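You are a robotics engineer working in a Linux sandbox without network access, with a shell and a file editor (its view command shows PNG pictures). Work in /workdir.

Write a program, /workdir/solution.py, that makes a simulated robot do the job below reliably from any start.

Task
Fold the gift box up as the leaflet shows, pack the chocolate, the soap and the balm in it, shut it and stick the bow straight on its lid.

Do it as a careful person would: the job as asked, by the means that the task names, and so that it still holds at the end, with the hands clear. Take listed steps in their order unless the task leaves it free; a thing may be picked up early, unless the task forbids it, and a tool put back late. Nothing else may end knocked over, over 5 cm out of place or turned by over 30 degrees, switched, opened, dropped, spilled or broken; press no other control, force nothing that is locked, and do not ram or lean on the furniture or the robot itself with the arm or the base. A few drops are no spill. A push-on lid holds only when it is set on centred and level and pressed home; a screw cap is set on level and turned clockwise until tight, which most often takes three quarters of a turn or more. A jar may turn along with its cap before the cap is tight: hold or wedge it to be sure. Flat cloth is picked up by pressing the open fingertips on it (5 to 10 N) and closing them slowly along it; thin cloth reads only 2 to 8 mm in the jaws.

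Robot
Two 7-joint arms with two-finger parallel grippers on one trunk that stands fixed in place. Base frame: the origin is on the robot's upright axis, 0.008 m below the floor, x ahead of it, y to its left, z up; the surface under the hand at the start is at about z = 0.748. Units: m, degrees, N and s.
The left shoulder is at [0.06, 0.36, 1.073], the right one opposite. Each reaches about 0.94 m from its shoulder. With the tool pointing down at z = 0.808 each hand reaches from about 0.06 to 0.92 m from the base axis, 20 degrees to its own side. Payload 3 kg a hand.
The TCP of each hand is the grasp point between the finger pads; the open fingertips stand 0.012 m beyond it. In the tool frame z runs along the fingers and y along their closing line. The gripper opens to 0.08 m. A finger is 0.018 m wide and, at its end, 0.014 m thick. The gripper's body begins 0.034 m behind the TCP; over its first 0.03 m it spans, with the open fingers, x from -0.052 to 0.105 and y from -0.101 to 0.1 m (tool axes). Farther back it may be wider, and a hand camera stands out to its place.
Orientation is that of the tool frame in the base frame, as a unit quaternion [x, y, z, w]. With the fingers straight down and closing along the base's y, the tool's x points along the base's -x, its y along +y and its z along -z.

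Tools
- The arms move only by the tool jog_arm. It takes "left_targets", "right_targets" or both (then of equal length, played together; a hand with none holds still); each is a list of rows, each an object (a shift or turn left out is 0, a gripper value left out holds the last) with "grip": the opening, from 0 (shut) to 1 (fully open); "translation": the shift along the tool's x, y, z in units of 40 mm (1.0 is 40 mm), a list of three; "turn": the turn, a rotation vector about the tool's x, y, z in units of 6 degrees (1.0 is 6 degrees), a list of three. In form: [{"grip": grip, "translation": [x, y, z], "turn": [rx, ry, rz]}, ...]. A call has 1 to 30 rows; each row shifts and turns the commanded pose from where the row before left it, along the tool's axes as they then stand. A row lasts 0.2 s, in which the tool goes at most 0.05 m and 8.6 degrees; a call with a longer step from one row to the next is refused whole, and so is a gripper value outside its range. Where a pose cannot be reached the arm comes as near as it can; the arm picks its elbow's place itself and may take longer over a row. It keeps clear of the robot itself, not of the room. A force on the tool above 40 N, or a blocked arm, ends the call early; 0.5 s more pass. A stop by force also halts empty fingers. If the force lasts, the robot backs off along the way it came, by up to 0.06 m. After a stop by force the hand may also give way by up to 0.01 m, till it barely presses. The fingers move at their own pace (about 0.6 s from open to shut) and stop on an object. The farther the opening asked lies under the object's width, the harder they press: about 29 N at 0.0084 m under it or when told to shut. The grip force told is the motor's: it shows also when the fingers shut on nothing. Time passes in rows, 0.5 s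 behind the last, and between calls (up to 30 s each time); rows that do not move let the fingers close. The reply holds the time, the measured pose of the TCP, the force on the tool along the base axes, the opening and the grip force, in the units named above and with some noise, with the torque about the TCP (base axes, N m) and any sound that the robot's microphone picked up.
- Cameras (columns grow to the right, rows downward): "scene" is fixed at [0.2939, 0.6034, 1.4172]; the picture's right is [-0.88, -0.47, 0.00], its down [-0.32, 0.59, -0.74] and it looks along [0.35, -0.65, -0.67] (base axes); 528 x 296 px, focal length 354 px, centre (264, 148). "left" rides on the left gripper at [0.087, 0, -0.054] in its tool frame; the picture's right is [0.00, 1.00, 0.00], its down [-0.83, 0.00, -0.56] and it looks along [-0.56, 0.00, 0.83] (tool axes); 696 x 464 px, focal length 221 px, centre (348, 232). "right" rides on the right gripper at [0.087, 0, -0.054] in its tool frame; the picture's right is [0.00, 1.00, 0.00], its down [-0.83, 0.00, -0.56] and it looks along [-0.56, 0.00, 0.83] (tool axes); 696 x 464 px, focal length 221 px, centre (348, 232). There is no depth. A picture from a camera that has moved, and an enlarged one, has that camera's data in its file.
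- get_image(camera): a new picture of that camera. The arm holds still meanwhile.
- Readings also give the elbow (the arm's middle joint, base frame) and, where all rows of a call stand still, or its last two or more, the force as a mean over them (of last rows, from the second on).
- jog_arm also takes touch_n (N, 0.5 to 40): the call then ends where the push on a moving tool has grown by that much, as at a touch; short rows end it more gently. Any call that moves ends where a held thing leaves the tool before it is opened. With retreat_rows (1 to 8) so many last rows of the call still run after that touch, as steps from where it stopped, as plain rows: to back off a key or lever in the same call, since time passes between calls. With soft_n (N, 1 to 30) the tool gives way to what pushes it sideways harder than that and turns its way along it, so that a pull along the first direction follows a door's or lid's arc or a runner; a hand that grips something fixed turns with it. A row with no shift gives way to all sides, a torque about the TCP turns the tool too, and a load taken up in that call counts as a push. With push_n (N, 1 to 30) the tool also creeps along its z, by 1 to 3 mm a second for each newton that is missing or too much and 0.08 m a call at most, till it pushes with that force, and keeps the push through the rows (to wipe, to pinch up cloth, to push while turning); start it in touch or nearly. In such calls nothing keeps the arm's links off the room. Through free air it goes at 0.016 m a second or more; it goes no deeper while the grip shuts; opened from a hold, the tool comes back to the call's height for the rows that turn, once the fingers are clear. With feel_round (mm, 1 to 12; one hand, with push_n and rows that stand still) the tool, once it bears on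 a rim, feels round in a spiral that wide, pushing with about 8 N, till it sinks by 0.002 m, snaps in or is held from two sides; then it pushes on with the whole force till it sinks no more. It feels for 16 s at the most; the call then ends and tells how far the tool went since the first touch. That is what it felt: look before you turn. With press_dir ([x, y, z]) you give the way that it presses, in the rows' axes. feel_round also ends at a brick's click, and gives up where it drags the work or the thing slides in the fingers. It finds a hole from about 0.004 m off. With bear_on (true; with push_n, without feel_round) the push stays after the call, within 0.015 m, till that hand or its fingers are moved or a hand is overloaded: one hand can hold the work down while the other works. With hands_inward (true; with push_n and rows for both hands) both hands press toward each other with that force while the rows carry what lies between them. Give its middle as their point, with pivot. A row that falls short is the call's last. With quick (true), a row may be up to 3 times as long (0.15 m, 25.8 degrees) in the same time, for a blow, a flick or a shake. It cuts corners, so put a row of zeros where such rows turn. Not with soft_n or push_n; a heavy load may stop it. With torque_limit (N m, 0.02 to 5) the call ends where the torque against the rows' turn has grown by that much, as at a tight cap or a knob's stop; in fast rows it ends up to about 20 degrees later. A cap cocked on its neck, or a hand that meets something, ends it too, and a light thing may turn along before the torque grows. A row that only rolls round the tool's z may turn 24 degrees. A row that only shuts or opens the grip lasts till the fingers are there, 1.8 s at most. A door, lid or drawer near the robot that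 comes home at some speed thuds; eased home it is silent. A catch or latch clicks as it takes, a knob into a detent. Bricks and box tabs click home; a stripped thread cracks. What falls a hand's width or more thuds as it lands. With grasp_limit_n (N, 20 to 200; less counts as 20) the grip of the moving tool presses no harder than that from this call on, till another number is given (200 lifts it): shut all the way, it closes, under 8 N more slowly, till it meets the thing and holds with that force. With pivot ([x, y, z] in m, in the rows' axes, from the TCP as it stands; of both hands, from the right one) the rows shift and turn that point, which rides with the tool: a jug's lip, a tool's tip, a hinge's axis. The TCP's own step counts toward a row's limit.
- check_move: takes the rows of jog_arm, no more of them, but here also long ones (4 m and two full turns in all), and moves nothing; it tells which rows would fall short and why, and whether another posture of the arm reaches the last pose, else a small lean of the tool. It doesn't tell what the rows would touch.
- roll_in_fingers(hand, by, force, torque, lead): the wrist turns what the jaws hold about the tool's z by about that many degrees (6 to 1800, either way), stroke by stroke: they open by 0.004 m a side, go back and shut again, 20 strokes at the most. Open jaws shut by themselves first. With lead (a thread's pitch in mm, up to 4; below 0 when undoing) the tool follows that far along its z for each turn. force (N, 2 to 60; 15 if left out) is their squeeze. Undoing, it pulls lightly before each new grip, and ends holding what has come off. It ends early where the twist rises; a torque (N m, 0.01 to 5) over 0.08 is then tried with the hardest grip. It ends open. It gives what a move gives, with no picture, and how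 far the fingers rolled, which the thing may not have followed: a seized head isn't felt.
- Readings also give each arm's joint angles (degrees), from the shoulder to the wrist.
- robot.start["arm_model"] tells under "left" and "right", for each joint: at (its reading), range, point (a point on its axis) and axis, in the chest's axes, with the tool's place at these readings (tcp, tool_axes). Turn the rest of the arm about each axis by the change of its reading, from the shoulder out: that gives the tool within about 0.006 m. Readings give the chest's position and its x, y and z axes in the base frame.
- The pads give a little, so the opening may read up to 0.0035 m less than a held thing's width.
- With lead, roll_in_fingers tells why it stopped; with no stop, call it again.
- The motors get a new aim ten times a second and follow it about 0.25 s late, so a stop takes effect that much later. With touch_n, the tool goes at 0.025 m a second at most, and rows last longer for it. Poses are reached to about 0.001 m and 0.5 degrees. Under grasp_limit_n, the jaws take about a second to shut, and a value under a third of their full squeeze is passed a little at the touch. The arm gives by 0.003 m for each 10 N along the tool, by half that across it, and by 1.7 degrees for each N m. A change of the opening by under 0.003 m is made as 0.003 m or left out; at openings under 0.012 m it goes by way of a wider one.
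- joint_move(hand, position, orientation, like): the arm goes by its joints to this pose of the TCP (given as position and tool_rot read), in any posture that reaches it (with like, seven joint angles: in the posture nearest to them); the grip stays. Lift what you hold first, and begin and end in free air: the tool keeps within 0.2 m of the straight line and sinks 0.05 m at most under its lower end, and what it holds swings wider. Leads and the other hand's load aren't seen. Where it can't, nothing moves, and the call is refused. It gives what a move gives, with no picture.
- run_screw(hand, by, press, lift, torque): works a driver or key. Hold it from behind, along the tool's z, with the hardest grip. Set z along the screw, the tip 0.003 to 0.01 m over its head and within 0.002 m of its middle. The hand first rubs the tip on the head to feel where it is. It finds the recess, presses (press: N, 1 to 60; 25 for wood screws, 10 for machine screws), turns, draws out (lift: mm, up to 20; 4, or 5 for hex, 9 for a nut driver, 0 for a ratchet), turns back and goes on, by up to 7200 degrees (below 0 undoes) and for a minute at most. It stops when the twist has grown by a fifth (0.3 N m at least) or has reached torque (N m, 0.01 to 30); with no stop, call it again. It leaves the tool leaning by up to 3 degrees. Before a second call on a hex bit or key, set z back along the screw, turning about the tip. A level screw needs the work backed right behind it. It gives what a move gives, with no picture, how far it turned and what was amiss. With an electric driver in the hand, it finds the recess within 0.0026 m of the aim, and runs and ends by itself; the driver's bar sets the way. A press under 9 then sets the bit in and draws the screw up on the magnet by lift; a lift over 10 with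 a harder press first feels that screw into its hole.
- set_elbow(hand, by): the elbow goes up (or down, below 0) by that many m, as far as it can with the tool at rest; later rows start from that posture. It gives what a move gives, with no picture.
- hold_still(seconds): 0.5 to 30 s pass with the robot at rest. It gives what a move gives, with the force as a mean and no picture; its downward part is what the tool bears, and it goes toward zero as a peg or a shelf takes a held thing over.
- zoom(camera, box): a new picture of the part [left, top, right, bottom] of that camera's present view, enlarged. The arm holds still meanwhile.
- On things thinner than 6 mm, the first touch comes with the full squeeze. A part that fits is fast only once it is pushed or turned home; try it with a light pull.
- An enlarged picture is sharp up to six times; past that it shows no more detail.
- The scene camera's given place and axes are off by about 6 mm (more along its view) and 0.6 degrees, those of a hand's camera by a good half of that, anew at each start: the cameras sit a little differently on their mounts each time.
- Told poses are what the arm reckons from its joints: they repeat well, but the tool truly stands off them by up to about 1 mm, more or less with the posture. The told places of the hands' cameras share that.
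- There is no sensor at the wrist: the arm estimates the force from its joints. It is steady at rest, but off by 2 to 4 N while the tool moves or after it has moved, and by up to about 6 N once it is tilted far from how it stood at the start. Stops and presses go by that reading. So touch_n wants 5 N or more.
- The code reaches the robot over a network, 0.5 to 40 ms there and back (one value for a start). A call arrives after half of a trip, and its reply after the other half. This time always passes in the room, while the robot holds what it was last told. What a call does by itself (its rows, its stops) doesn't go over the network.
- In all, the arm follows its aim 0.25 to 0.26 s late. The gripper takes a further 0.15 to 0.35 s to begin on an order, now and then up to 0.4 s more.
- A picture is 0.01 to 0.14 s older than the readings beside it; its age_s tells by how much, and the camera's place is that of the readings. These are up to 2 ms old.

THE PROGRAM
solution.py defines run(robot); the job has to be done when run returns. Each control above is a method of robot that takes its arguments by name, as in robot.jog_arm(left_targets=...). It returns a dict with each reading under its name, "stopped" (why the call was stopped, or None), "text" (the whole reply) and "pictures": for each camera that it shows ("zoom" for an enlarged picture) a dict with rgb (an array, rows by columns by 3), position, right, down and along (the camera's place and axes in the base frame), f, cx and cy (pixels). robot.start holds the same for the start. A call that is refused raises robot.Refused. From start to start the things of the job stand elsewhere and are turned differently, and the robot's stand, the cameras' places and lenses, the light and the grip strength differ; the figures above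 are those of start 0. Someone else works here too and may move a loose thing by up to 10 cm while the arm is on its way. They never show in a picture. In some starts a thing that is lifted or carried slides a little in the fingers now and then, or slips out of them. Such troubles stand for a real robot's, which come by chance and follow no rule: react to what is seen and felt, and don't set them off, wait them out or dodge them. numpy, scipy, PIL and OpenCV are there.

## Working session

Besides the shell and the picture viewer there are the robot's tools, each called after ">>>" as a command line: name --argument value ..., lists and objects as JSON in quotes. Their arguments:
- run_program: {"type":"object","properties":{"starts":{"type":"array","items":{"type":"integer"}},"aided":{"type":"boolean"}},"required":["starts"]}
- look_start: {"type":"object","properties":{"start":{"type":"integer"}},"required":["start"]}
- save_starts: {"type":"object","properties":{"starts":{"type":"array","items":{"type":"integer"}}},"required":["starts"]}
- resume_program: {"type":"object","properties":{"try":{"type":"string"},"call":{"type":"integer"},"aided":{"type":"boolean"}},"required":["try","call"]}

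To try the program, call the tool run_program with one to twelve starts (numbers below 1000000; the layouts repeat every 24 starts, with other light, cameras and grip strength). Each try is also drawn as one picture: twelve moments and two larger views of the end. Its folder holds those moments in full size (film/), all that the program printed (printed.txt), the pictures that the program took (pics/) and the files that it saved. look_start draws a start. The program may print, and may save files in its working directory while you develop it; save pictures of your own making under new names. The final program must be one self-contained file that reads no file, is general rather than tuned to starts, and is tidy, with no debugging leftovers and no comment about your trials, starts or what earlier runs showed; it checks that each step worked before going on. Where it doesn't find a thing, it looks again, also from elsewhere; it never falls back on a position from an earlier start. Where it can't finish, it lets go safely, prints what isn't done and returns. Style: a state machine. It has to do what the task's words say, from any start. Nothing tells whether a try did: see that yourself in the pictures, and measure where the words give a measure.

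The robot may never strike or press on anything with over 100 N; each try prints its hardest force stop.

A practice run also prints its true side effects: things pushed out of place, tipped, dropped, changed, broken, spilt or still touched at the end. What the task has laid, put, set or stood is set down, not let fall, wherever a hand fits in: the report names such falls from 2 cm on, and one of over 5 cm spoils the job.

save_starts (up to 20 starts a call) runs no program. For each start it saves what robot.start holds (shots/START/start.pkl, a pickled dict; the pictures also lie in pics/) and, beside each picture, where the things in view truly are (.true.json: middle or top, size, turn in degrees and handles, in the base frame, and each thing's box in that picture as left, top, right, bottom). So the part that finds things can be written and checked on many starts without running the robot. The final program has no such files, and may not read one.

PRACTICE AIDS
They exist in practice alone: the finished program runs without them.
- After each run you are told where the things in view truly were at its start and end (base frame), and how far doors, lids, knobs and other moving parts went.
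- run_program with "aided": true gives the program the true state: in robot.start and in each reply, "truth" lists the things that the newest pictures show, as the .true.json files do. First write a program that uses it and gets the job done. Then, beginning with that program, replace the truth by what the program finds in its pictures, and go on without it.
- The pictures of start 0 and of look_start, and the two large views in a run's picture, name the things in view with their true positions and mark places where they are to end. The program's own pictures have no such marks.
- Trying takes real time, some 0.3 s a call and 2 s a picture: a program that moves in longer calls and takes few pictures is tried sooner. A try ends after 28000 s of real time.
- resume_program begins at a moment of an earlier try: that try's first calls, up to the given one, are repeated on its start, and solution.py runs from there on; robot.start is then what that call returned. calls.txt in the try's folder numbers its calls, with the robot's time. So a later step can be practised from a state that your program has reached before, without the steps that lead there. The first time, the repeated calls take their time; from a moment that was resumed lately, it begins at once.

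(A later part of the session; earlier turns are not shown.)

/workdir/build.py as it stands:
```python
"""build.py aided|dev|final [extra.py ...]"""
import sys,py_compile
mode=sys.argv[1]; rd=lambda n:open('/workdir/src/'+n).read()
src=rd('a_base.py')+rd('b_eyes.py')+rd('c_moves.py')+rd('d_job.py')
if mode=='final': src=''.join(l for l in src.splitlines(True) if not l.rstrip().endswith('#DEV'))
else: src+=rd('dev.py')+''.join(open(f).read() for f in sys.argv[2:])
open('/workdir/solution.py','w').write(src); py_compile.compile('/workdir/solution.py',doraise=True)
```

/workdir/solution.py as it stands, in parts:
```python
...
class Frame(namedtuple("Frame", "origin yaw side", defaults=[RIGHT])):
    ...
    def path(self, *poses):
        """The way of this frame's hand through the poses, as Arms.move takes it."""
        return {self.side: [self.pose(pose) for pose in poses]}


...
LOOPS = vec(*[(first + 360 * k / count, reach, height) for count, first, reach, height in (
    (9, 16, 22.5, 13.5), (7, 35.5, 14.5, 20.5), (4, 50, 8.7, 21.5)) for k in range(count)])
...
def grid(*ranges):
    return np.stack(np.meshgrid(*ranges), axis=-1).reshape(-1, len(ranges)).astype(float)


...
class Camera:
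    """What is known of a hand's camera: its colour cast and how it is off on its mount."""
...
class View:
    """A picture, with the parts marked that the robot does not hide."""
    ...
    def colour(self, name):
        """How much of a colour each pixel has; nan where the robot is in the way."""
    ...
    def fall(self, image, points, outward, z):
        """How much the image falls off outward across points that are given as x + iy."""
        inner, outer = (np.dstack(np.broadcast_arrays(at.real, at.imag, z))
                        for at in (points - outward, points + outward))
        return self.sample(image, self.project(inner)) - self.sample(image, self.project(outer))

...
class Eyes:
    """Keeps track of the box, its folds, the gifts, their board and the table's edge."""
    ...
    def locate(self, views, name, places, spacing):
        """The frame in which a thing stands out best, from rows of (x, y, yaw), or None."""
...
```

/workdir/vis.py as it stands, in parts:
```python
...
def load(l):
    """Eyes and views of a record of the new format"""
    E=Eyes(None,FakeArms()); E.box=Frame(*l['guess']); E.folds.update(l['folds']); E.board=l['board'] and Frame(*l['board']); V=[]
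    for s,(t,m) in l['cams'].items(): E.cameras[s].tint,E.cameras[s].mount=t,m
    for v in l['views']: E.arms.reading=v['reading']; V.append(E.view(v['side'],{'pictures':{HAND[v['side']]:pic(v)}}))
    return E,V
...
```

>>> run_program --starts '[134,135,136,137,138,139,140,2759]'

```text
start 134: the program ran to its end; ended at 546 s after 313 calls; force stops 0; side effects: none; picture: runs/084_start134/film.png
truly, at the start (base frame, m): gift box middle [0.595, 0.267, 0.739], turned -103.0 degrees; chocolate middle [0.571, -0.162, 0.754], turned -88.0 degrees; gift box inside top [0.599, 0.266, 0.74], turned -103.0 degrees; soap middle [0.554, -0.077, 0.755], turned -88.0 degrees; balm middle [0.649, -0.074, 0.754], turned -88.0 degrees; bow middle [0.726, -0.145, 0.757], turned -88.0 degrees; gift board middle [0.64, -0.117, 0.742], turned -88.0 degrees; gift box front wall middle [0.512, 0.286, 0.739], turned to 0.0 degrees (shut 90.0, open 0.0); gift box right front ear middle [0.489, 0.18, 0.739], turned to -0.0 degrees (shut 90.0, open 0.0); gift box left front ear middle [0.536, 0.391, 0.739], turned to -0.0 degrees (shut 90.0, open 0.0); gift box right outer wall middle [0.57, 0.154, 0.739], turned to -0.0 degrees (shut 90.0, open 0.0); gift box left outer wall middle [0.62, 0.38, 0.739], turned to -0.0 degrees (shut 90.0, open 0.0); gift box right wall top middle [0.563, 0.122, 0.739], turned to 0.0 degrees (shut 90.0, open 0.0); gift box left wall top middle [0.627, 0.412, 0.739], turned to 0.0 degrees (shut 90.0, open 0.0); gift box back wall middle [0.679, 0.248, 0.739], turned to -0.0 degrees (shut 90.0, open 0.0); gift box right inner wall middle [0.556, 0.091, 0.739], turned to 0.0 degrees (shut 90.0, open 0.0)
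truly, at the end (base frame, m): bow middle [0.562, 0.107, 0.809], turned -85.0 degrees; gift board middle [0.64, -0.118, 0.742], turned -89.0 degrees; gift box right wall top middle [0.569, 0.044, 0.799], turned to 89.6 degrees (shut 90.0, open 0.0); gift box left wall top middle [0.552, 0.211, 0.799], turned to 90.6 degrees (shut 90.0, open 0.0); gift box right outer wall middle [0.569, 0.042, 0.769], turned to 89.6 degrees (shut 90.0, open 0.0); gift box left outer wall middle [0.552, 0.213, 0.769], turned to 89.6 degrees (shut 90.0, open 0.0); gift box right lid wing middle [0.568, 0.05, 0.774], turned to 88.4 degrees (shut 90.0, open 0.0); gift box left lid wing middle [0.552, 0.205, 0.774], turned to 88.1 degrees (shut 90.0, open 0.0); gift box right inner wall middle [0.569, 0.047, 0.769], turned to 90.3 degrees (shut 90.0, open 0.0); gift box left inner wall middle [0.552, 0.209, 0.769], turned to 89.6 degrees (shut 90.0, open 0.0); gift box lid middle [0.561, 0.128, 0.797], turned to 91.5 degrees (shut 90.0, open 0.0); gift box front wall middle [0.504, 0.122, 0.768], turned to 89.4 degrees (shut 90.0, open 0.0); gift box tuck flap middle [0.507, 0.122, 0.768], turned to 88.0 degrees (shut 90.0, open 0.0); gift box back wall middle [0.616, 0.133, 0.769], turned to 90.7 degrees (shut 90.0, open 0.0)
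truly, parts that move: gift box front wall turns from 90 (shut) to 0 (open) degrees: 0 at the start, -3.4 to 90.4 on the way, 89.4 at the end; gift box right front ear turns from 90 (shut) to 0 (open) degrees: -0 at the start, -0 to 137.7 on the way, 89.5 at the end; gift box left front ear turns from 90 (shut) to 0 (open) degrees: -0 at the start, -0 to 137.5 on the way, 89.5 at the end; gift box right outer wall turns from 90 (shut) to 0 (open) degrees: -0 at the start, -1.3 to 90.4 on the way, 89.6 at the end; gift box left outer wall turns from 90 (shut) to 0 (open) degrees: -0 at the start, -1.2 to 90.4 on the way, 89.6 at the end; gift box right wall top turns from 90 (shut) to 0 (open) degrees: 0 at the start, -0.1 to 96.7 on the way, 89.6 at the end; gift box left wall top turns from 90 (shut) to 0 (open) degrees: 0 at the start, 0 to 103.4 on the way, 90.6 at the end; gift box back wall turns from 90 (shut) to 0 (open) degrees: -0 at the start, -1.1 to 141.1 on the way, 90.7 at the end
lay 0
lay 1

start 135: the program ran to its end; ended at 770 s after 471 calls; force stops 0; side effects: none; picture: runs/084_start135/film.png
truly, at the start (base frame, m): gift box middle [0.627, 0.254, 0.744], turned -68.0 degrees; chocolate middle [0.611, -0.157, 0.759], turned -93.0 degrees; gift box inside top [0.631, 0.256, 0.745], turned -68.0 degrees; soap middle [0.601, -0.071, 0.76], turned -93.0 degrees; balm middle [0.696, -0.076, 0.76], turned -93.0 degrees; bow middle [0.767, -0.153, 0.763], turned -93.0 degrees; gift box left outer wall middle [0.583, 0.362, 0.744], turned to -0.0 degrees (shut 90.0, open 0.0); gift box left front ear middle [0.508, 0.322, 0.744], turned to -0.0 degrees (shut 90.0, open 0.0); gift box left wall top middle [0.571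, 0.391, 0.744], turned to 0.0 degrees (shut 90.0, open 0.0); gift box front wall middle [0.548, 0.222, 0.744], turned to 0.0 degrees (shut 90.0, open 0.0); gift box left inner wall middle [0.559, 0.421, 0.744], turned to 0.0 degrees (shut 90.0, open 0.0); gift box left back ear middle [0.664, 0.386, 0.744], turned to 0.0 degrees (shut 90.0, open 0.0); gift box back wall middle [0.707, 0.287, 0.744], turned to -0.0 degrees (shut 90.0, open 0.0); gift box right front ear middle [0.59, 0.122, 0.744], turned to -0.0 degrees (shut 90.0, open 0.0); gift box right outer wall middle [0.671, 0.147, 0.744], turned to -0.0 degrees (shut 90.0, open 0.0); gift box left lid wing middle [0.749, 0.412, 0.744], turned to 0.0 degrees (shut 90.0, open 0.0)
truly, at the end (base frame, m): bow middle [0.557, 0.17, 0.815], turned -87.0 degrees; gift box left wall top middle [0.55, 0.269, 0.804], turned to 90.7 degrees (shut 90.0, open 0.0); gift box right wall top middle [0.559, 0.101, 0.804], turned to 90.1 degrees (shut 90.0, open 0.0); gift board middle [0.683, -0.118, 0.747], turned -93.0 degrees; gift box left outer wall middle [0.55, 0.271, 0.775], turned to 89.6 degrees (shut 90.0, open 0.0); gift box left lid wing middle [0.55, 0.263, 0.78], turned to 88.2 degrees (shut 90.0, open 0.0); gift box left inner wall middle [0.55, 0.266, 0.775], turned to 89.4 degrees (shut 90.0, open 0.0); gift box right outer wall middle [0.559, 0.099, 0.775], turned to 89.6 degrees (shut 90.0, open 0.0); gift box right lid wing middle [0.558, 0.107, 0.78], turned to 88.4 degrees (shut 90.0, open 0.0); gift box right inner wall middle [0.559, 0.104, 0.775], turned to 89.9 degrees (shut 90.0, open 0.0); gift box lid middle [0.555, 0.185, 0.802], turned to 91.5 degrees (shut 90.0, open 0.0); gift box front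 wall middle [0.498, 0.182, 0.774], turned to 89.4 degrees (shut 90.0, open 0.0); gift box tuck flap middle [0.5, 0.182, 0.773], turned to 88.1 degrees (shut 90.0, open 0.0); gift box back wall middle [0.61, 0.188, 0.774], turned to 90.7 degrees (shut 90.0, open 0.0)
truly, parts that move: gift box left outer wall turns from 90 (shut) to 0 (open) degrees: -0 at the start, -1.3 to 90.4 on the way, 89.6 at the end; gift box left front ear turns from 90 (shut) to 0 (open) degrees: -0 at the start, -0 to 137.6 on the way, 89.5 at the end; gift box left wall top turns from 90 (shut) to 0 (open) degrees: 0 at the start, 0 to 103.2 on the way, 90.7 at the end; gift box front wall turns from 90 (shut) to 0 (open) degrees: 0 at the start, -4 to 90.1 on the way, 89.4 at the end; gift box left inner wall turns from 90 (shut) to 0 (open) degrees: 0 at the start, 0 to 100.6 on the way, 89.4 at the end; gift box left back ear turns from 90 (shut) to 0 (open) degrees: 0 at the start, -1.2 to 149.1 on the way, 89.5 at the end; gift box back wall turns from 90 (shut) to 0 (open) degrees: -0 at the start, -0.6 to 141 on the way, 90.7 at the end; gift box right front ear turns from 90 (shut) to 0 (open) degrees: -0 at the start, -0 to 137.4 on the way, 89.5 at the end
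pick_gift: the chocolate is not in the hand
lay 0
lay 1
lay 2
lay 3
lay 4
lay 5
lay 6
lay 7
lay 8
lay 9
lay 10
lay 11
Not done: stick the bow on

start 136: the program ran to its end; ended at 562 s after 328 calls; force stops 3, the hardest at 40 N; side effects: none; picture: runs/084_start136/film.png
truly, at the start (base frame, m): gift box middle [0.619, 0.119, 0.732], turned -118.0 degrees; chocolate middle [0.593, -0.252, 0.747], turned -94.0 degrees; gift box inside top [0.622, 0.117, 0.733], turned -118.0 degrees; soap middle [0.584, -0.165, 0.748], turned -94.0 degrees; balm middle [0.679, -0.172, 0.748], turned -94.0 degrees; bow middle [0.749, -0.25, 0.751], turned -94.0 degrees; gift box left outer wall middle [0.673, 0.222, 0.732], turned to -0.0 degrees (shut 90.0, open 0.0); gift box left front ear middle [0.595, 0.254, 0.732], turned to -0.0 degrees (shut 90.0, open 0.0); gift box left wall top middle [0.688, 0.25, 0.732], turned to 0.0 degrees (shut 90.0, open 0.0); gift box front wall middle [0.543, 0.159, 0.732], turned to 0.0 degrees (shut 90.0, open 0.0); gift box left inner wall middle [0.703, 0.279, 0.732], turned to 0.0 degrees (shut 90.0, open 0.0); gift box left back ear middle [0.744, 0.176, 0.732], turned to 0.0 degrees (shut 90.0, open 0.0); gift box back wall middle [0.695, 0.079, 0.732], turned to -0.0 degrees (shut 90.0, open 0.0); gift box right front ear middle [0.494, 0.063, 0.732], turned to -0.0 degrees (shut 90.0, open 0.0); gift box right outer wall middle [0.565, 0.017, 0.732], turned to -0.0 degrees (shut 90.0, open 0.0); gift box left lid wing middle [0.818, 0.127, 0.732], turned to 0.0 degrees (shut 90.0, open 0.0)
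truly, at the end (base frame, m): bow middle [0.568, 0.074, 0.803], turned -92.0 degrees; gift board middle [0.666, -0.215, 0.735], turned -94.0 degrees; gift box right wall top middle [0.566, 0.008, 0.792], turned to 89.8 degrees (shut 90.0, open 0.0); gift box left wall top middle [0.57, 0.176, 0.792], turned to 89.7 degrees (shut 90.0, open 0.0); gift box right outer wall middle [0.566, 0.006, 0.763], turned to 89.6 degrees (shut 90.0, open 0.0); gift box left outer wall middle [0.57, 0.178, 0.763], turned to 89.6 degrees (shut 90.0, open 0.0); gift box right lid wing middle [0.566, 0.014, 0.768], turned to 88.0 degrees (shut 90.0, open 0.0); gift box left lid wing middle [0.569, 0.17, 0.768], turned to 88.1 degrees (shut 90.0, open 0.0); gift box right inner wall middle [0.566, 0.011, 0.763], turned to 90.5 degrees (shut 90.0, open 0.0); gift box left inner wall middle [0.57, 0.173, 0.763], turned to 90.4 degrees (shut 90.0, open 0.0); gift box lid middle [0.568, 0.092, 0.79], turned to 91.4 degrees (shut 90.0, open 0.0); gift box front wall middle [0.512, 0.093, 0.762], turned to 89.4 degrees (shut 90.0, open 0.0); gift box tuck flap middle [0.514, 0.093, 0.761], turned to 88.2 degrees (shut 90.0, open 0.0); gift box back wall middle [0.623, 0.091, 0.762], turned to 90.8 degrees (shut 90.0, open 0.0)
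truly, parts that move: gift box left outer wall turns from 90 (shut) to 0 (open) degrees: -0 at the start, -1.3 to 90.4 on the way, 89.6 at the end; gift box left front ear turns from 90 (shut) to 0 (open) degrees: -0 at the start, -0 to 137.3 on the way, 89.5 at the end; gift box left wall top turns from 90 (shut) to 0 (open) degrees: 0 at the start, 0 to 103.2 on the way, 89.7 at the end; gift box front wall turns from 90 (shut) to 0 (open) degrees: 0 at the start, -4.1 to 90.2 on the way, 89.4 at the end; gift box left inner wall turns from 90 (shut) to 0 (open) degrees: 0 at the start, 0 to 103.4 on the way, 90.4 at the end; gift box left back ear turns from 90 (shut) to 0 (open) degrees: 0 at the start, -1.1 to 146.2 on the way, 89.5 at the end; gift box back wall turns from 90 (shut) to 0 (open) degrees: -0 at the start, -0.7 to 141.4 on the way, 90.8 at the end; gift box right front ear turns from 90 (shut) to 0 (open) degrees: -0 at the start, -0 to 137.5 on the way, 89.5 at the end
lay 0
lay 1

start 137: the program ran to its end; ended at 536 s after 313 calls; force stops 0; side effects: none; picture: runs/084_start137/film.png
truly, at the start (base frame, m): gift box middle [0.584, 0.095, 0.734], turned -75.0 degrees; chocolate middle [0.595, -0.252, 0.749], turned -85.0 degrees; gift box inside top [0.588, 0.096, 0.735], turned -75.0 degrees; soap middle [0.573, -0.167, 0.75], turned -85.0 degrees; balm middle [0.668, -0.159, 0.749], turned -85.0 degrees; bow middle [0.749, -0.226, 0.752], turned -85.0 degrees; gift box left back ear middle [0.637, 0.221, 0.734], turned to 0.0 degrees (shut 90.0, open 0.0); gift box back wall middle [0.667, 0.117, 0.734], turned to -0.0 degrees (shut 90.0, open 0.0); gift box left outer wall middle [0.554, 0.207, 0.734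], turned to -0.0 degrees (shut 90.0, open 0.0); gift box left wall top middle [0.546, 0.238, 0.734], turned to 0.0 degrees (shut 90.0, open 0.0); gift box left lid wing middle [0.725, 0.236, 0.734], turned to 0.0 degrees (shut 90.0, open 0.0); gift box lid middle [0.749, 0.139, 0.734], turned to -0.0 degrees (shut 90.0, open 0.0); gift box left inner wall middle [0.537, 0.269, 0.734], turned to 0.0 degrees (shut 90.0, open 0.0); gift box left front ear middle [0.474, 0.178, 0.734], turned to -0.0 degrees (shut 90.0, open 0.0); gift box front wall middle [0.501, 0.073, 0.734], turned to 0.0 degrees (shut 90.0, open 0.0); gift box right back ear middle [0.693, 0.012, 0.734], turned to 0.0 degrees (shut 90.0, open 0.0)
truly, at the end (base frame, m): bow middle [0.564, 0.032, 0.804], turned -87.0 degrees; gift board middle [0.662, -0.203, 0.737], turned -85.0 degrees; gift box right wall top middle [0.567, -0.035, 0.794], turned to 89.9 degrees (shut 90.0, open 0.0); gift box left wall top middle [0.556, 0.132, 0.794], turned to 90.5 degrees (shut 90.0, open 0.0); gift box right outer wall middle [0.567, -0.037, 0.764], turned to 89.6 degrees (shut 90.0, open 0.0); gift box left outer wall middle [0.556, 0.135, 0.764], turned to 89.6 degrees (shut 90.0, open 0.0); gift box right lid wing middle [0.567, -0.029, 0.769], turned to 88.4 degrees (shut 90.0, open 0.0); gift box left lid wing middle [0.556, 0.127, 0.769], turned to 88.1 degrees (shut 90.0, open 0.0); gift box right inner wall middle [0.567, -0.032, 0.764], turned to 89.9 degrees (shut 90.0, open 0.0); gift box left inner wall middle [0.557, 0.13, 0.764], turned to 89.7 degrees (shut 90.0, open 0.0); gift box lid middle [0.562, 0.049, 0.792], turned to 91.5 degrees (shut 90.0, open 0.0); gift box front wall middle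 [0.506, 0.045, 0.763], turned to 89.4 degrees (shut 90.0, open 0.0); gift box tuck flap middle [0.508, 0.045, 0.763], turned to 88.1 degrees (shut 90.0, open 0.0); gift box back wall middle [0.617, 0.052, 0.764], turned to 90.7 degrees (shut 90.0, open 0.0)
truly, parts that move: gift box left back ear turns from 90 (shut) to 0 (open) degrees: 0 at the start, -1.1 to 147.9 on the way, 89.5 at the end; gift box back wall turns from 90 (shut) to 0 (open) degrees: -0 at the start, -0.9 to 142.5 on the way, 90.7 at the end; gift box left outer wall turns from 90 (shut) to 0 (open) degrees: -0 at the start, -1.4 to 90.4 on the way, 89.6 at the end; gift box left wall top turns from 90 (shut) to 0 (open) degrees: 0 at the start, 0 to 103.9 on the way, 90.5 at the end; gift box left lid wing turns from 90 (shut) to 0 (open) degrees: 0 at the start, -0.2 to 111.3 on the way, 88.1 at the end; gift box lid turns from 90 (shut) to 0 (open) degrees: -0 at the start, -52.7 to 91.5 on the way, 91.5 at the end; gift box left inner wall turns from 90 (shut) to 0 (open) degrees: 0 at the start, 0 to 103.3 on the way, 89.7 at the end; gift box left front ear turns from 90 (shut) to 0 (open) degrees: -0 at the start, -0 to 137.6 on the way, 89.5 at the end
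lay 0
lay 1

start 138: the program ran to its end; ended at 616 s after 351 calls; force stops 0; side effects: none; picture: runs/084_start138/film.png
truly, at the start (base frame, m): gift box middle [0.65, 0.252, 0.751], turned -67.0 degrees; chocolate middle [0.776, -0.073, 0.766], turned 77.0 degrees; gift box inside top [0.653, 0.254, 0.752], turned -67.0 degrees; soap middle [0.771, -0.16, 0.767], turned 77.0 degrees; balm middle [0.679, -0.139, 0.766], turned 77.0 degrees; bow middle [0.622, -0.051, 0.769], turned 77.0 degrees; gift box left front ear middle [0.529, 0.318, 0.751], turned to -0.0 degrees (shut 90.0, open 0.0); gift box front wall middle [0.571, 0.218, 0.751], turned to 0.0 degrees (shut 90.0, open 0.0); gift box left outer wall middle [0.604, 0.358, 0.751], turned to -0.0 degrees (shut 90.0, open 0.0); gift box left wall top middle [0.591, 0.388, 0.751], turned to 0.0 degrees (shut 90.0, open 0.0); gift box left inner wall middle [0.578, 0.417, 0.751], turned to 0.0 degrees (shut 90.0, open 0.0); gift box right front ear middle [0.615, 0.119, 0.751], turned to -0.0 degrees (shut 90.0, open 0.0); gift board middle [0.698, -0.1, 0.754], turned 77.0 degrees; gift box left back ear middle [0.684, 0.385, 0.751], turned to 0.0 degrees (shut 90.0, open 0.0); gift box right outer wall middle [0.695, 0.145, 0.751], turned to -0.0 degrees (shut 90.0, open 0.0); gift box back wall middle [0.729, 0.286, 0.751], turned to -0.0 degrees (shut 90.0, open 0.0)
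truly, at the end (base frame, m): bow middle [0.562, 0.168, 0.821], turned -84.0 degrees; gift box left wall top middle [0.55, 0.269, 0.811], turned to 92.5 degrees (shut 90.0, open 0.0); gift board middle [0.698, -0.1, 0.754], turned 77.0 degrees; gift box right wall top middle [0.569, 0.103, 0.811], turned to 89.5 degrees (shut 90.0, open 0.0); gift box left outer wall middle [0.55, 0.271, 0.781], turned to 89.6 degrees (shut 90.0, open 0.0); gift box left lid wing middle [0.55, 0.264, 0.786], turned to 88.1 degrees (shut 90.0, open 0.0); gift box left inner wall middle [0.55, 0.267, 0.781], turned to 87.7 degrees (shut 90.0, open 0.0); gift box right outer wall middle [0.57, 0.1, 0.781], turned to 89.6 degrees (shut 90.0, open 0.0); gift box right lid wing middle [0.568, 0.108, 0.786], turned to 88.4 degrees (shut 90.0, open 0.0); gift box right inner wall middle [0.569, 0.105, 0.781], turned to 90.4 degrees (shut 90.0, open 0.0); gift box lid middle [0.56, 0.186, 0.809], turned to 91.4 degrees (shut 90.0, open 0.0); gift box front wall middle [0.504, 0.179, 0.78], turned to 89.5 degrees (shut 90.0, open 0.0); gift box tuck flap middle [0.506, 0.18, 0.78], turned to 88.1 degrees (shut 90.0, open 0.0); gift box back wall middle [0.615, 0.192, 0.781], turned to 90.7 degrees (shut 90.0, open 0.0)
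truly, parts that move: gift box left front ear turns from 90 (shut) to 0 (open) degrees: -0 at the start, -0.1 to 137.2 on the way, 89.5 at the end; gift box front wall turns from 90 (shut) to 0 (open) degrees: 0 at the start, -4.1 to 90.2 on the way, 89.5 at the end; gift box left outer wall turns from 90 (shut) to 0 (open) degrees: -0 at the start, -1.7 to 90.4 on the way, 89.6 at the end; gift box left wall top turns from 90 (shut) to 0 (open) degrees: 0 at the start, 0 to 103.7 on the way, 92.5 at the end; gift box left inner wall turns from 90 (shut) to 0 (open) degrees: 0 at the start, 0 to 105.6 on the way, 87.7 at the end; gift box right front ear turns from 90 (shut) to 0 (open) degrees: -0 at the start, -0 to 138 on the way, 89.5 at the end; gift box left back ear turns from 90 (shut) to 0 (open) degrees: 0 at the start, -1.1 to 151.5 on the way, 89.5 at the end; gift box right outer wall turns from 90 (shut) to 0 (open) degrees: -0 at the start, -2.4 to 90.4 on the way, 89.6 at the end
lay 0
lay 1
lay 2

start 139: the program ran to its end; ended at 558 s after 325 calls; force stops 0; side effects: none; picture: runs/084_start139/film.png
truly, at the start (base frame, m): gift box middle [0.6, 0.074, 0.747], turned -84.0 degrees; chocolate middle [0.636, -0.328, 0.762], turned -71.0 degrees; gift box inside top [0.604, 0.075, 0.748], turned -84.0 degrees; soap middle [0.594, -0.251, 0.763], turned -71.0 degrees; balm middle [0.684, -0.221, 0.763], turned -71.0 degrees; bow middle [0.779, -0.266, 0.765], turned -71.0 degrees; gift box back wall middle [0.686, 0.083, 0.747], turned to -0.0 degrees (shut 90.0, open 0.0); gift box left outer wall middle [0.588, 0.19, 0.747], turned to -0.0 degrees (shut 90.0, open 0.0); gift box left back ear middle [0.673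, 0.191, 0.747], turned to 0.0 degrees (shut 90.0, open 0.0); gift box front wall middle [0.515, 0.065, 0.747], turned to 0.0 degrees (shut 90.0, open 0.0); gift box left wall top middle [0.584, 0.222, 0.747], turned to 0.0 degrees (shut 90.0, open 0.0); gift box left front ear middle [0.505, 0.173, 0.747], turned to -0.0 degrees (shut 90.0, open 0.0); gift box lid middle [0.77, 0.092, 0.747], turned to -0.0 degrees (shut 90.0, open 0.0); gift box left inner wall middle [0.581, 0.254, 0.747], turned to 0.0 degrees (shut 90.0, open 0.0); gift box right outer wall middle [0.612, -0.041, 0.747], turned to -0.0 degrees (shut 90.0, open 0.0); gift box right back ear middle [0.695, -0.024, 0.747], turned to 0.0 degrees (shut 90.0, open 0.0)
truly, at the end (base frame, m): bow middle [0.566, 0.022, 0.817], turned -89.0 degrees; gift box left wall top middle [0.564, 0.125, 0.807], turned to 90.2 degrees (shut 90.0, open 0.0); gift box right wall top middle [0.566, -0.043, 0.807], turned to 91.5 degrees (shut 90.0, open 0.0); gift board middle [0.689, -0.265, 0.75], turned -71.0 degrees; gift box left outer wall middle [0.564, 0.127, 0.777], turned to 89.6 degrees (shut 90.0, open 0.0); gift box right outer wall middle [0.566, -0.045, 0.777], turned to 89.6 degrees (shut 90.0, open 0.0); gift box left lid wing middle [0.564, 0.119, 0.783], turned to 88.1 degrees (shut 90.0, open 0.0); gift box right lid wing middle [0.566, -0.037, 0.783], turned to 88.4 degrees (shut 90.0, open 0.0); gift box left inner wall middle [0.564, 0.122, 0.778], turned to 89.9 degrees (shut 90.0, open 0.0); gift box right inner wall middle [0.566, -0.04, 0.778], turned to 88.3 degrees (shut 90.0, open 0.0); gift box lid middle [0.565, 0.041, 0.805], turned to 91.5 degrees (shut 90.0, open 0.0); gift box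 front wall middle [0.509, 0.04, 0.777], turned to 89.3 degrees (shut 90.0, open 0.0); gift box tuck flap middle [0.511, 0.04, 0.776], turned to 88.1 degrees (shut 90.0, open 0.0); gift box back wall middle [0.621, 0.042, 0.777], turned to 90.7 degrees (shut 90.0, open 0.0)
truly, parts that move: gift box back wall turns from 90 (shut) to 0 (open) degrees: -0 at the start, -0.7 to 141.7 on the way, 90.7 at the end; gift box left outer wall turns from 90 (shut) to 0 (open) degrees: -0 at the start, -1.6 to 90.4 on the way, 89.6 at the end; gift box left back ear turns from 90 (shut) to 0 (open) degrees: 0 at the start, -1.1 to 147.5 on the way, 89.5 at the end; gift box front wall turns from 90 (shut) to 0 (open) degrees: 0 at the start, -4.2 to 90.7 on the way, 89.3 at the end; gift box left wall top turns from 90 (shut) to 0 (open) degrees: 0 at the start, 0 to 103.4 on the way, 90.2 at the end; gift box left front ear turns from 90 (shut) to 0 (open) degrees: -0 at the start, -0 to 137.3 on the way, 89.5 at the end; gift box lid turns from 90 (shut) to 0 (open) degrees: -0 at the start, -52.7 to 91.5 on the way, 91.5 at the end; gift box left inner wall turns from 90 (shut) to 0 (open) degrees: 0 at the start, 0 to 101.8 on the way, 89.9 at the end
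lay 0
lay 1

start 140: the program ran to its end; ended at 575 s after 332 calls; force stops 0; side effects: none; picture: runs/084_start140/film.png
truly, at the start (base frame, m): gift box middle [0.624, 0.213, 0.746], turned -89.0 degrees; chocolate middle [0.641, -0.172, 0.761], turned -83.0 degrees; gift box inside top [0.628, 0.213, 0.747], turned -89.0 degrees; soap middle [0.615, -0.088, 0.762], turned -83.0 degrees; balm middle [0.71, -0.076, 0.762], turned -83.0 degrees; bow middle [0.793, -0.14, 0.765], turned -83.0 degrees; gift board middle [0.705, -0.12, 0.749], turned -83.0 degrees; gift box right inner wall middle [0.629, 0.033, 0.746], turned to 0.0 degrees (shut 90.0, open 0.0); gift box front wall middle [0.538, 0.211, 0.746], turned to 0.0 degrees (shut 90.0, open 0.0); gift box left front ear middle [0.537, 0.319, 0.746], turned to -0.0 degrees (shut 90.0, open 0.0); gift box right wall top middle [0.628, 0.065, 0.746], turned to 0.0 degrees (shut 90.0, open 0.0); gift box right front ear middle [0.542, 0.103, 0.746], turned to -0.0 degrees (shut 90.0, open 0.0); gift box left outer wall middle [0.621, 0.329, 0.746], turned to -0.0 degrees (shut 90.0, open 0.0); gift box right outer wall middle [0.627, 0.097, 0.746], turned to -0.0 degrees (shut 90.0, open 0.0); gift box left wall top middle [0.62, 0.361, 0.746], turned to 0.0 degrees (shut 90.0, open 0.0); gift box left inner wall middle [0.619, 0.393, 0.746], turned to 0.0 degrees (shut 90.0, open 0.0)
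truly, at the end (base frame, m): bow middle [0.558, 0.149, 0.816], turned -87.0 degrees; gift box left wall top middle [0.553, 0.251, 0.806], turned to 90.9 degrees (shut 90.0, open 0.0); gift box right wall top middle [0.561, 0.084, 0.806], turned to 89.2 degrees (shut 90.0, open 0.0); gift board middle [0.705, -0.119, 0.749], turned -83.0 degrees; gift box left outer wall middle [0.553, 0.253, 0.776], turned to 89.6 degrees (shut 90.0, open 0.0); gift box right outer wall middle [0.561, 0.082, 0.776], turned to 89.6 degrees (shut 90.0, open 0.0); gift box left lid wing middle [0.553, 0.246, 0.782], turned to 88.1 degrees (shut 90.0, open 0.0); gift box right lid wing middle [0.56, 0.089, 0.782], turned to 88.4 degrees (shut 90.0, open 0.0); gift box left inner wall middle [0.553, 0.249, 0.777], turned to 89.3 degrees (shut 90.0, open 0.0); gift box right inner wall middle [0.561, 0.086, 0.777], turned to 90.7 degrees (shut 90.0, open 0.0); gift box lid middle [0.557, 0.167, 0.804], turned to 91.4 degrees (shut 90.0, open 0.0); gift box front wall middle [0.501, 0.165, 0.776], turned to 89.4 degrees (shut 90.0, open 0.0); gift box tuck flap middle [0.503, 0.165, 0.775], turned to 88.2 degrees (shut 90.0, open 0.0); gift box back wall middle [0.613, 0.17, 0.776], turned to 90.8 degrees (shut 90.0, open 0.0)
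truly, parts that move: gift box right inner wall turns from 90 (shut) to 0 (open) degrees: 0 at the start, 0 to 105.9 on the way, 90.7 at the end; gift box front wall turns from 90 (shut) to 0 (open) degrees: 0 at the start, -4.1 to 90.2 on the way, 89.4 at the end; gift box left front ear turns from 90 (shut) to 0 (open) degrees: -0 at the start, -0 to 137.5 on the way, 89.5 at the end; gift box right wall top turns from 90 (shut) to 0 (open) degrees: 0 at the start, -0.1 to 99.9 on the way, 89.2 at the end; gift box right front ear turns from 90 (shut) to 0 (open) degrees: -0 at the start, -0 to 137.2 on the way, 89.5 at the end; gift box left outer wall turns from 90 (shut) to 0 (open) degrees: -0 at the start, -1 to 90.4 on the way, 89.6 at the end; gift box right outer wall turns from 90 (shut) to 0 (open) degrees: -0 at the start, -1.1 to 90.4 on the way, 89.6 at the end; gift box left wall top turns from 90 (shut) to 0 (open) degrees: 0 at the start, 0 to 103.4 on the way, 90.9 at the end
lay 0
lay 1
lay 2

start 2759: the program ran to its end; ended at 643 s after 384 calls; force stops 0; side effects: none; picture: runs/084_start2759/film.png
truly, at the start (base frame, m): gift box middle [0.695, 0.167, 0.744], turned -89.0 degrees; chocolate middle [0.855, -0.097, 0.759], turned 95.0 degrees; gift box inside top [0.699, 0.167, 0.745], turned -89.0 degrees; soap middle [0.878, -0.181, 0.76], turned 95.0 degrees; balm middle [0.783, -0.19, 0.759], turned 95.0 degrees; bow middle [0.702, -0.124, 0.762], turned 95.0 degrees; gift box front wall middle [0.609, 0.166, 0.744], turned to 0.0 degrees (shut 90.0, open 0.0); gift box left front ear middle [0.609, 0.274, 0.744], turned to -0.0 degrees (shut 90.0, open 0.0); gift box right front ear middle [0.612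, 0.058, 0.744], turned to -0.0 degrees (shut 90.0, open 0.0); gift box left outer wall middle [0.693, 0.283, 0.744], turned to -0.0 degrees (shut 90.0, open 0.0); gift box left wall top middle [0.693, 0.315, 0.744], turned to 0.0 degrees (shut 90.0, open 0.0); gift box right outer wall middle [0.696, 0.051, 0.744], turned to -0.0 degrees (shut 90.0, open 0.0); gift box left inner wall middle [0.692, 0.347, 0.744], turned to 0.0 degrees (shut 90.0, open 0.0); gift box right wall top middle [0.697, 0.019, 0.744], turned to 0.0 degrees (shut 90.0, open 0.0); gift box back wall middle [0.781, 0.168, 0.744], turned to -0.0 degrees (shut 90.0, open 0.0); gift box right inner wall middle [0.697, -0.013, 0.744], turned to 0.0 degrees (shut 90.0, open 0.0)
truly, at the end (base frame, m): bow middle [0.605, 0.126, 0.814], turned -88.0 degrees; gift box left wall top middle [0.6, 0.227, 0.804], turned to 90.0 degrees (shut 90.0, open 0.0); gift box right wall top middle [0.607, 0.059, 0.804], turned to 91.5 degrees (shut 90.0, open 0.0); gift box left outer wall middle [0.6, 0.229, 0.774], turned to 89.6 degrees (shut 90.0, open 0.0); gift box left lid wing middle [0.6, 0.221, 0.779], turned to 88.1 degrees (shut 90.0, open 0.0); gift box right outer wall middle [0.607, 0.057, 0.774], turned to 89.6 degrees (shut 90.0, open 0.0); gift box left inner wall middle [0.6, 0.224, 0.774], turned to 90.2 degrees (shut 90.0, open 0.0); gift box right lid wing middle [0.607, 0.065, 0.779], turned to 88.4 degrees (shut 90.0, open 0.0); gift box right inner wall middle [0.607, 0.062, 0.774], turned to 88.4 degrees (shut 90.0, open 0.0); gift board middle [0.789, -0.146, 0.747], turned 95.0 degrees; gift box lid middle [0.604, 0.143, 0.802], turned to 91.4 degrees (shut 90.0, open 0.0); gift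 box front wall middle [0.547, 0.141, 0.774], turned to 89.4 degrees (shut 90.0, open 0.0); gift box tuck flap middle [0.55, 0.141, 0.773], turned to 88.2 degrees (shut 90.0, open 0.0); gift box back wall middle [0.659, 0.145, 0.774], turned to 90.8 degrees (shut 90.0, open 0.0)
truly, parts that move: gift box front wall turns from 90 (shut) to 0 (open) degrees: 0 at the start, -4.1 to 90.3 on the way, 89.4 at the end; gift box left front ear turns from 90 (shut) to 0 (open) degrees: -0 at the start, -0.1 to 137.6 on the way, 89.5 at the end; gift box right front ear turns from 90 (shut) to 0 (open) degrees: -0 at the start, -0 to 138 on the way, 89.5 at the end; gift box left outer wall turns from 90 (shut) to 0 (open) degrees: -0 at the start, -1.7 to 90.4 on the way, 89.6 at the end; gift box left wall top turns from 90 (shut) to 0 (open) degrees: 0 at the start, 0 to 103.6 on the way, 90 at the end; gift box right outer wall turns from 90 (shut) to 0 (open) degrees: -0 at the start, -3.7 to 90.4 on the way, 89.6 at the end; gift box left inner wall turns from 90 (shut) to 0 (open) degrees: 0 at the start, 0 to 103.8 on the way, 90.2 at the end; gift box right wall top turns from 90 (shut) to 0 (open) degrees: 0 at the start, -0.2 to 98.9 on the way, 91.5 at the end
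pick_gift: the balm is not in the hand
lay 0
lay 1
```

```bash
cd /workdir && python3 build.py final; python3 - <<'E'
import glob,json,numpy as np,cv2
fs=sorted(glob.glob('runs/084_start135/pics/*_right.json'))[-28:]
t=[]
for f in fs:
    j=json.load(open(f)); print(f[-14:],np.round(np.array(j['position'])*1000,1),np.round(j['right'],3))
for f in fs[3:11]:
    im=cv2.imread(f[:-4]+'png')[20:330,170:526]; t.append(im)
cv2.imwrite('tmp/m.png',np.vstack([np.hstack(t[:4]),np.hstack(t[4:])]))
E
tail -30 runs/084_start135/calls.txt
```

```text
319_right.json [ 515.6 -204.2 1019.2] [-0.817 -0.053 -0.574]
342_right.json [468.1 -98.  950.5] [-0.819 -0.031 -0.573]
348_right.json [479.2 155.6 988.8] [-0.066  0.998 -0.002]
350_right.json [ 577.6 -125.4  986.3] [-0.068  0.998  0.005]
352_right.json [ 674.3 -145.5  896.2] [ 0.069  0.998 -0.005]
364_right.json [479.4 157.9 989.2] [-0.068  0.998  0.003]
366_right.json [527.3  80.6 949.1] [-0.947  0.321  0.002]
377_right.json [478.5 157.2 987.8] [-0.065  0.998  0.002]
379_right.json [530.1  85.1 948.8] [-0.953  0.303  0.002]
391_right.json [478.5 158.3 988. ] [-0.061  0.998  0.001]
393_right.json [528.8  84.3 948.8] [-0.952  0.304  0.002]
405_right.json [478.3 158.5 988.4] [-0.06   0.998 -0.004]
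407_right.json [530.2  85.7 949.3] [-0.956  0.292 -0.004]
418_right.json [478.9 158.  988.5] [-0.063  0.998  0.   ]
420_right.json [531.2  84.5 949.3] [-0.958  0.285 -0.001]
432_right.json [478.1 157.9 989.1] [-0.057  0.998  0.008]
434_right.json [527.2  84.9 948.8] [-0.952  0.307  0.003]
445_right.json [476.4 158.2 988.1] [-0.057  0.998  0.005]
447_right.json [527.5  84.8 948.4] [-0.956  0.292 -0.001]
459_right.json [477.5 159.5 988.2] [-0.052  0.999 -0.   ]
461_right.json [526.7  85.7 948.8] [-0.952  0.306 -0.002]
472_right.json [477.9 159.7 988.6] [-0.042  0.999  0.002]
474_right.json [526.9  87.5 949.9] [-0.952  0.308  0.004]
486_right.json [475.8 160.3 988.1] [-0.052  0.999  0.   ]
488_right.json [526.5  85.7 948.4] [-0.952  0.307 -0.001]
499_right.json [476.3 160.5 988.6] [-0.05   0.999  0.002]
501_right.json [527.2  86.5 949.1] [-0.958  0.288  0.   ]
513_right.json [476.7 159.1 988.3] [-0.059  0.998  0.004]
442 729.3 s get_image
443 730.6 s jog_arm
444 732.7 s jog_arm
445 734.0 s jog_arm
446 734.9 s jog_arm
447 739.2 s jog_arm
448 741.2 s jog_arm
449 742.3 s jog_arm
450 743.0 s jog_arm
451 745.4 s jog_arm
452 745.4 s get_image
453 745.4 s get_image
454 748.2 s jog_arm
455 748.2 s get_image
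456 749.5 s jog_arm
457 751.6 s jog_arm
458 753.3 s jog_arm
459 754.2 s jog_arm
460 758.5 s jog_arm
461 760.5 s jog_arm
462 761.4 s jog_arm
463 762.0 s jog_arm
464 764.5 s jog_arm
465 764.5 s get_image
466 764.5 s get_image
467 765.8 s jog_arm
468 767.1 s jog_arm
469 767.8 s jog_arm
470 769.5 s jog_arm
471 770.2 s jog_arm
```

View /workdir/tmp/m.png

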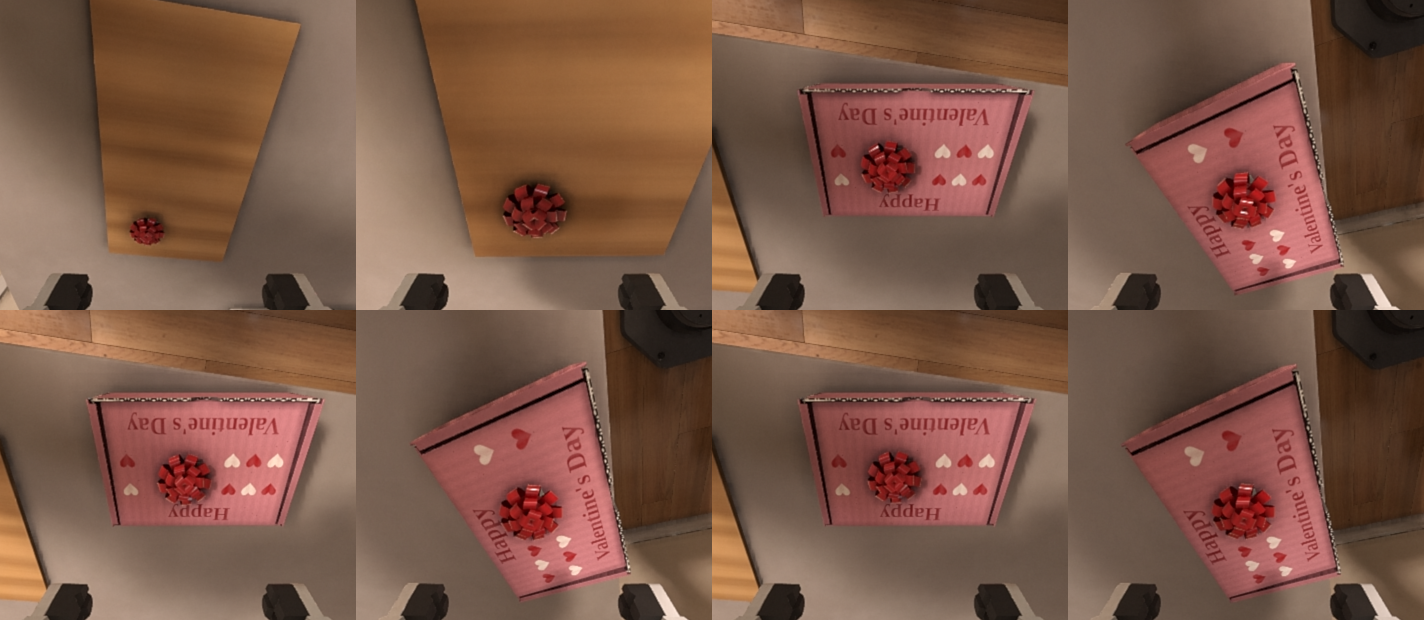

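```bash
cd /workdir && cat > tmp/bowev2.py <<'E'
import sys,glob,json,numpy as np,cv2
sys.path.insert(0,'/workdir')
import solution as S
def est(f,t,look=None):
    j=json.load(open(f)); j['rgb']=cv2.imread(f[:-4]+'png')[...,::-1]
    v=S.View(S.Camera(),j,[])
    e=S.Eyes(None,None); z=t[2]
    e.level=lambda p: np.full(len(p),z); e.strictness=.3
    st=np.arange(-15,16,5)
    fr=e.locate([v],'bow',S.grid(st+t[0],st+t[1],[0]),5)
    # loops fit with a wider search
    m=fr.origin
    places = S.grid(np.arange(-6, 7) + m[0], np.arange(-6, 7) + m[1], range(250,300,2))
    direction, reach, height = S.LOOPS.T
    turns = np.exp(1j * np.radians(places[:, 2:] + direction))
    image, total = v.colour("ribbon"), 0
    for spot, outward in ((2.2j, 1), (-2.2j, 1), (4.4j - 3, 1j), (-4.4j - 3, -1j)):
        points = places[:, :2] @ [[1], [1j]] + turns * (reach + spot)
        total += np.nansum(np.tanh(v.fall(image, points, turns * outward, m[2] + height) * 5), axis=1)
    return fr.origin[:2].round(1), places[np.argmax(total)].round(1)
T={134:(562,107,809),135:(557,170,815),136:(568,74,803),137:(564,32,804),138:(562,168,821),139:(566,22,817),140:(558,149,816),2759:(605,126,814)}
for s,t in T.items():
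    fs=sorted(glob.glob(f'runs/084_start{s}/pics/*_right.json'))
    print(s,'true end',t)
    for f in fs[-4:]:
        j=json.load(open(f)); print('  ',f[-14:],'cam z',round(j['position'][2]*1000-t[2]),*est(f,(t[0],t[1],t[2]-10)))
E
python3 tmp/bowev2.py
```

```text
134 true end (562, 107, 809)
   334_right.json cam z 175 [556. 107.] [556. 107. 286.]
   336_right.json cam z 135 [559.8 101.6] [559.8 100.6 286. ]
   348_right.json cam z 174 [556.1 107.9] [555.1 106.9 276. ]
   355_right.json cam z 174 [556.5 107.8] [555.5 106.8 276. ]
135 true end (557, 170, 815)
   488_right.json cam z 133 [555.5 163.2] [555.5 163.2 274. ]
   499_right.json cam z 174 [549.9 169.5] [549.9 169.5 272. ]
   501_right.json cam z 134 [554.1 165.9] [554.1 165.9 274. ]
   513_right.json cam z 173 [552.1 170. ] [552.1 170.  272. ]
136 true end (568, 74, 803)
   349_right.json cam z 174 [564.9  73.5] [566.9  72.5 276. ]
   351_right.json cam z 134 [566.1  74.2] [565.1  69.2 278. ]
   363_right.json cam z 174 [567.   75.6] [567.   74.6 268. ]
   370_right.json cam z 175 [567.1  76.1] [568.1  75.1 268. ]
137 true end (564, 32, 804)
   335_right.json cam z 174 [561.8  32. ] [560.8  32.  284. ]
   337_right.json cam z 135 [559.4  28.1] [559.4  28.1 284. ]
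   348_right.json cam z 174 [562.8  34.4] [562.8  34.4 274. ]
   356_right.json cam z 175 [563.2  35.5] [562.2  34.5 274. ]
138 true end (562, 168, 821)
   374_right.json cam z 173 [561.5 167.5] [561.5 167.5 282. ]
   376_right.json cam z 134 [559.8 165. ] [559.8 166.  282. ]
   388_right.json cam z 173 [562.4 168.4] [562.4 168.4 276. ]
   395_right.json cam z 174 [563.  168.4] [563.  168.4 276. ]
139 true end (566, 22, 817)
   345_right.json cam z 174 [565.2  24.5] [565.2  23.5 280. ]
   347_right.json cam z 134 [563.8  22.9] [562.8  21.9 280. ]
   359_right.json cam z 174 [565.1  25.4] [565.1  25.4 272. ]
   366_right.json cam z 174 [565.1  25.6] [565.1  25.6 272. ]
140 true end (558, 149, 816)
   353_right.json cam z 175 [553.8 148.2] [552.8 147.2 272. ]
   356_right.json cam z 135 [560.4 146.5] [560.4 146.5 274. ]
   367_right.json cam z 175 [553.  145.4] [552.  144.4 274. ]
   374_right.json cam z 175 [552.5 145.2] [551.5 145.2 272. ]
2759 true end (605, 126, 814)
   408_right.json cam z 174 [596.8 123.6] [596.8 122.6 280. ]
   411_right.json cam z 134 [600.5 120.9] [599.5 120.9 280. ]
   422_right.json cam z 174 [602.8 124.1] [602.8 123.1 272. ]
   429_right.json cam z 174 [602.8 123.6] [602.8 123.6 272. ]
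```

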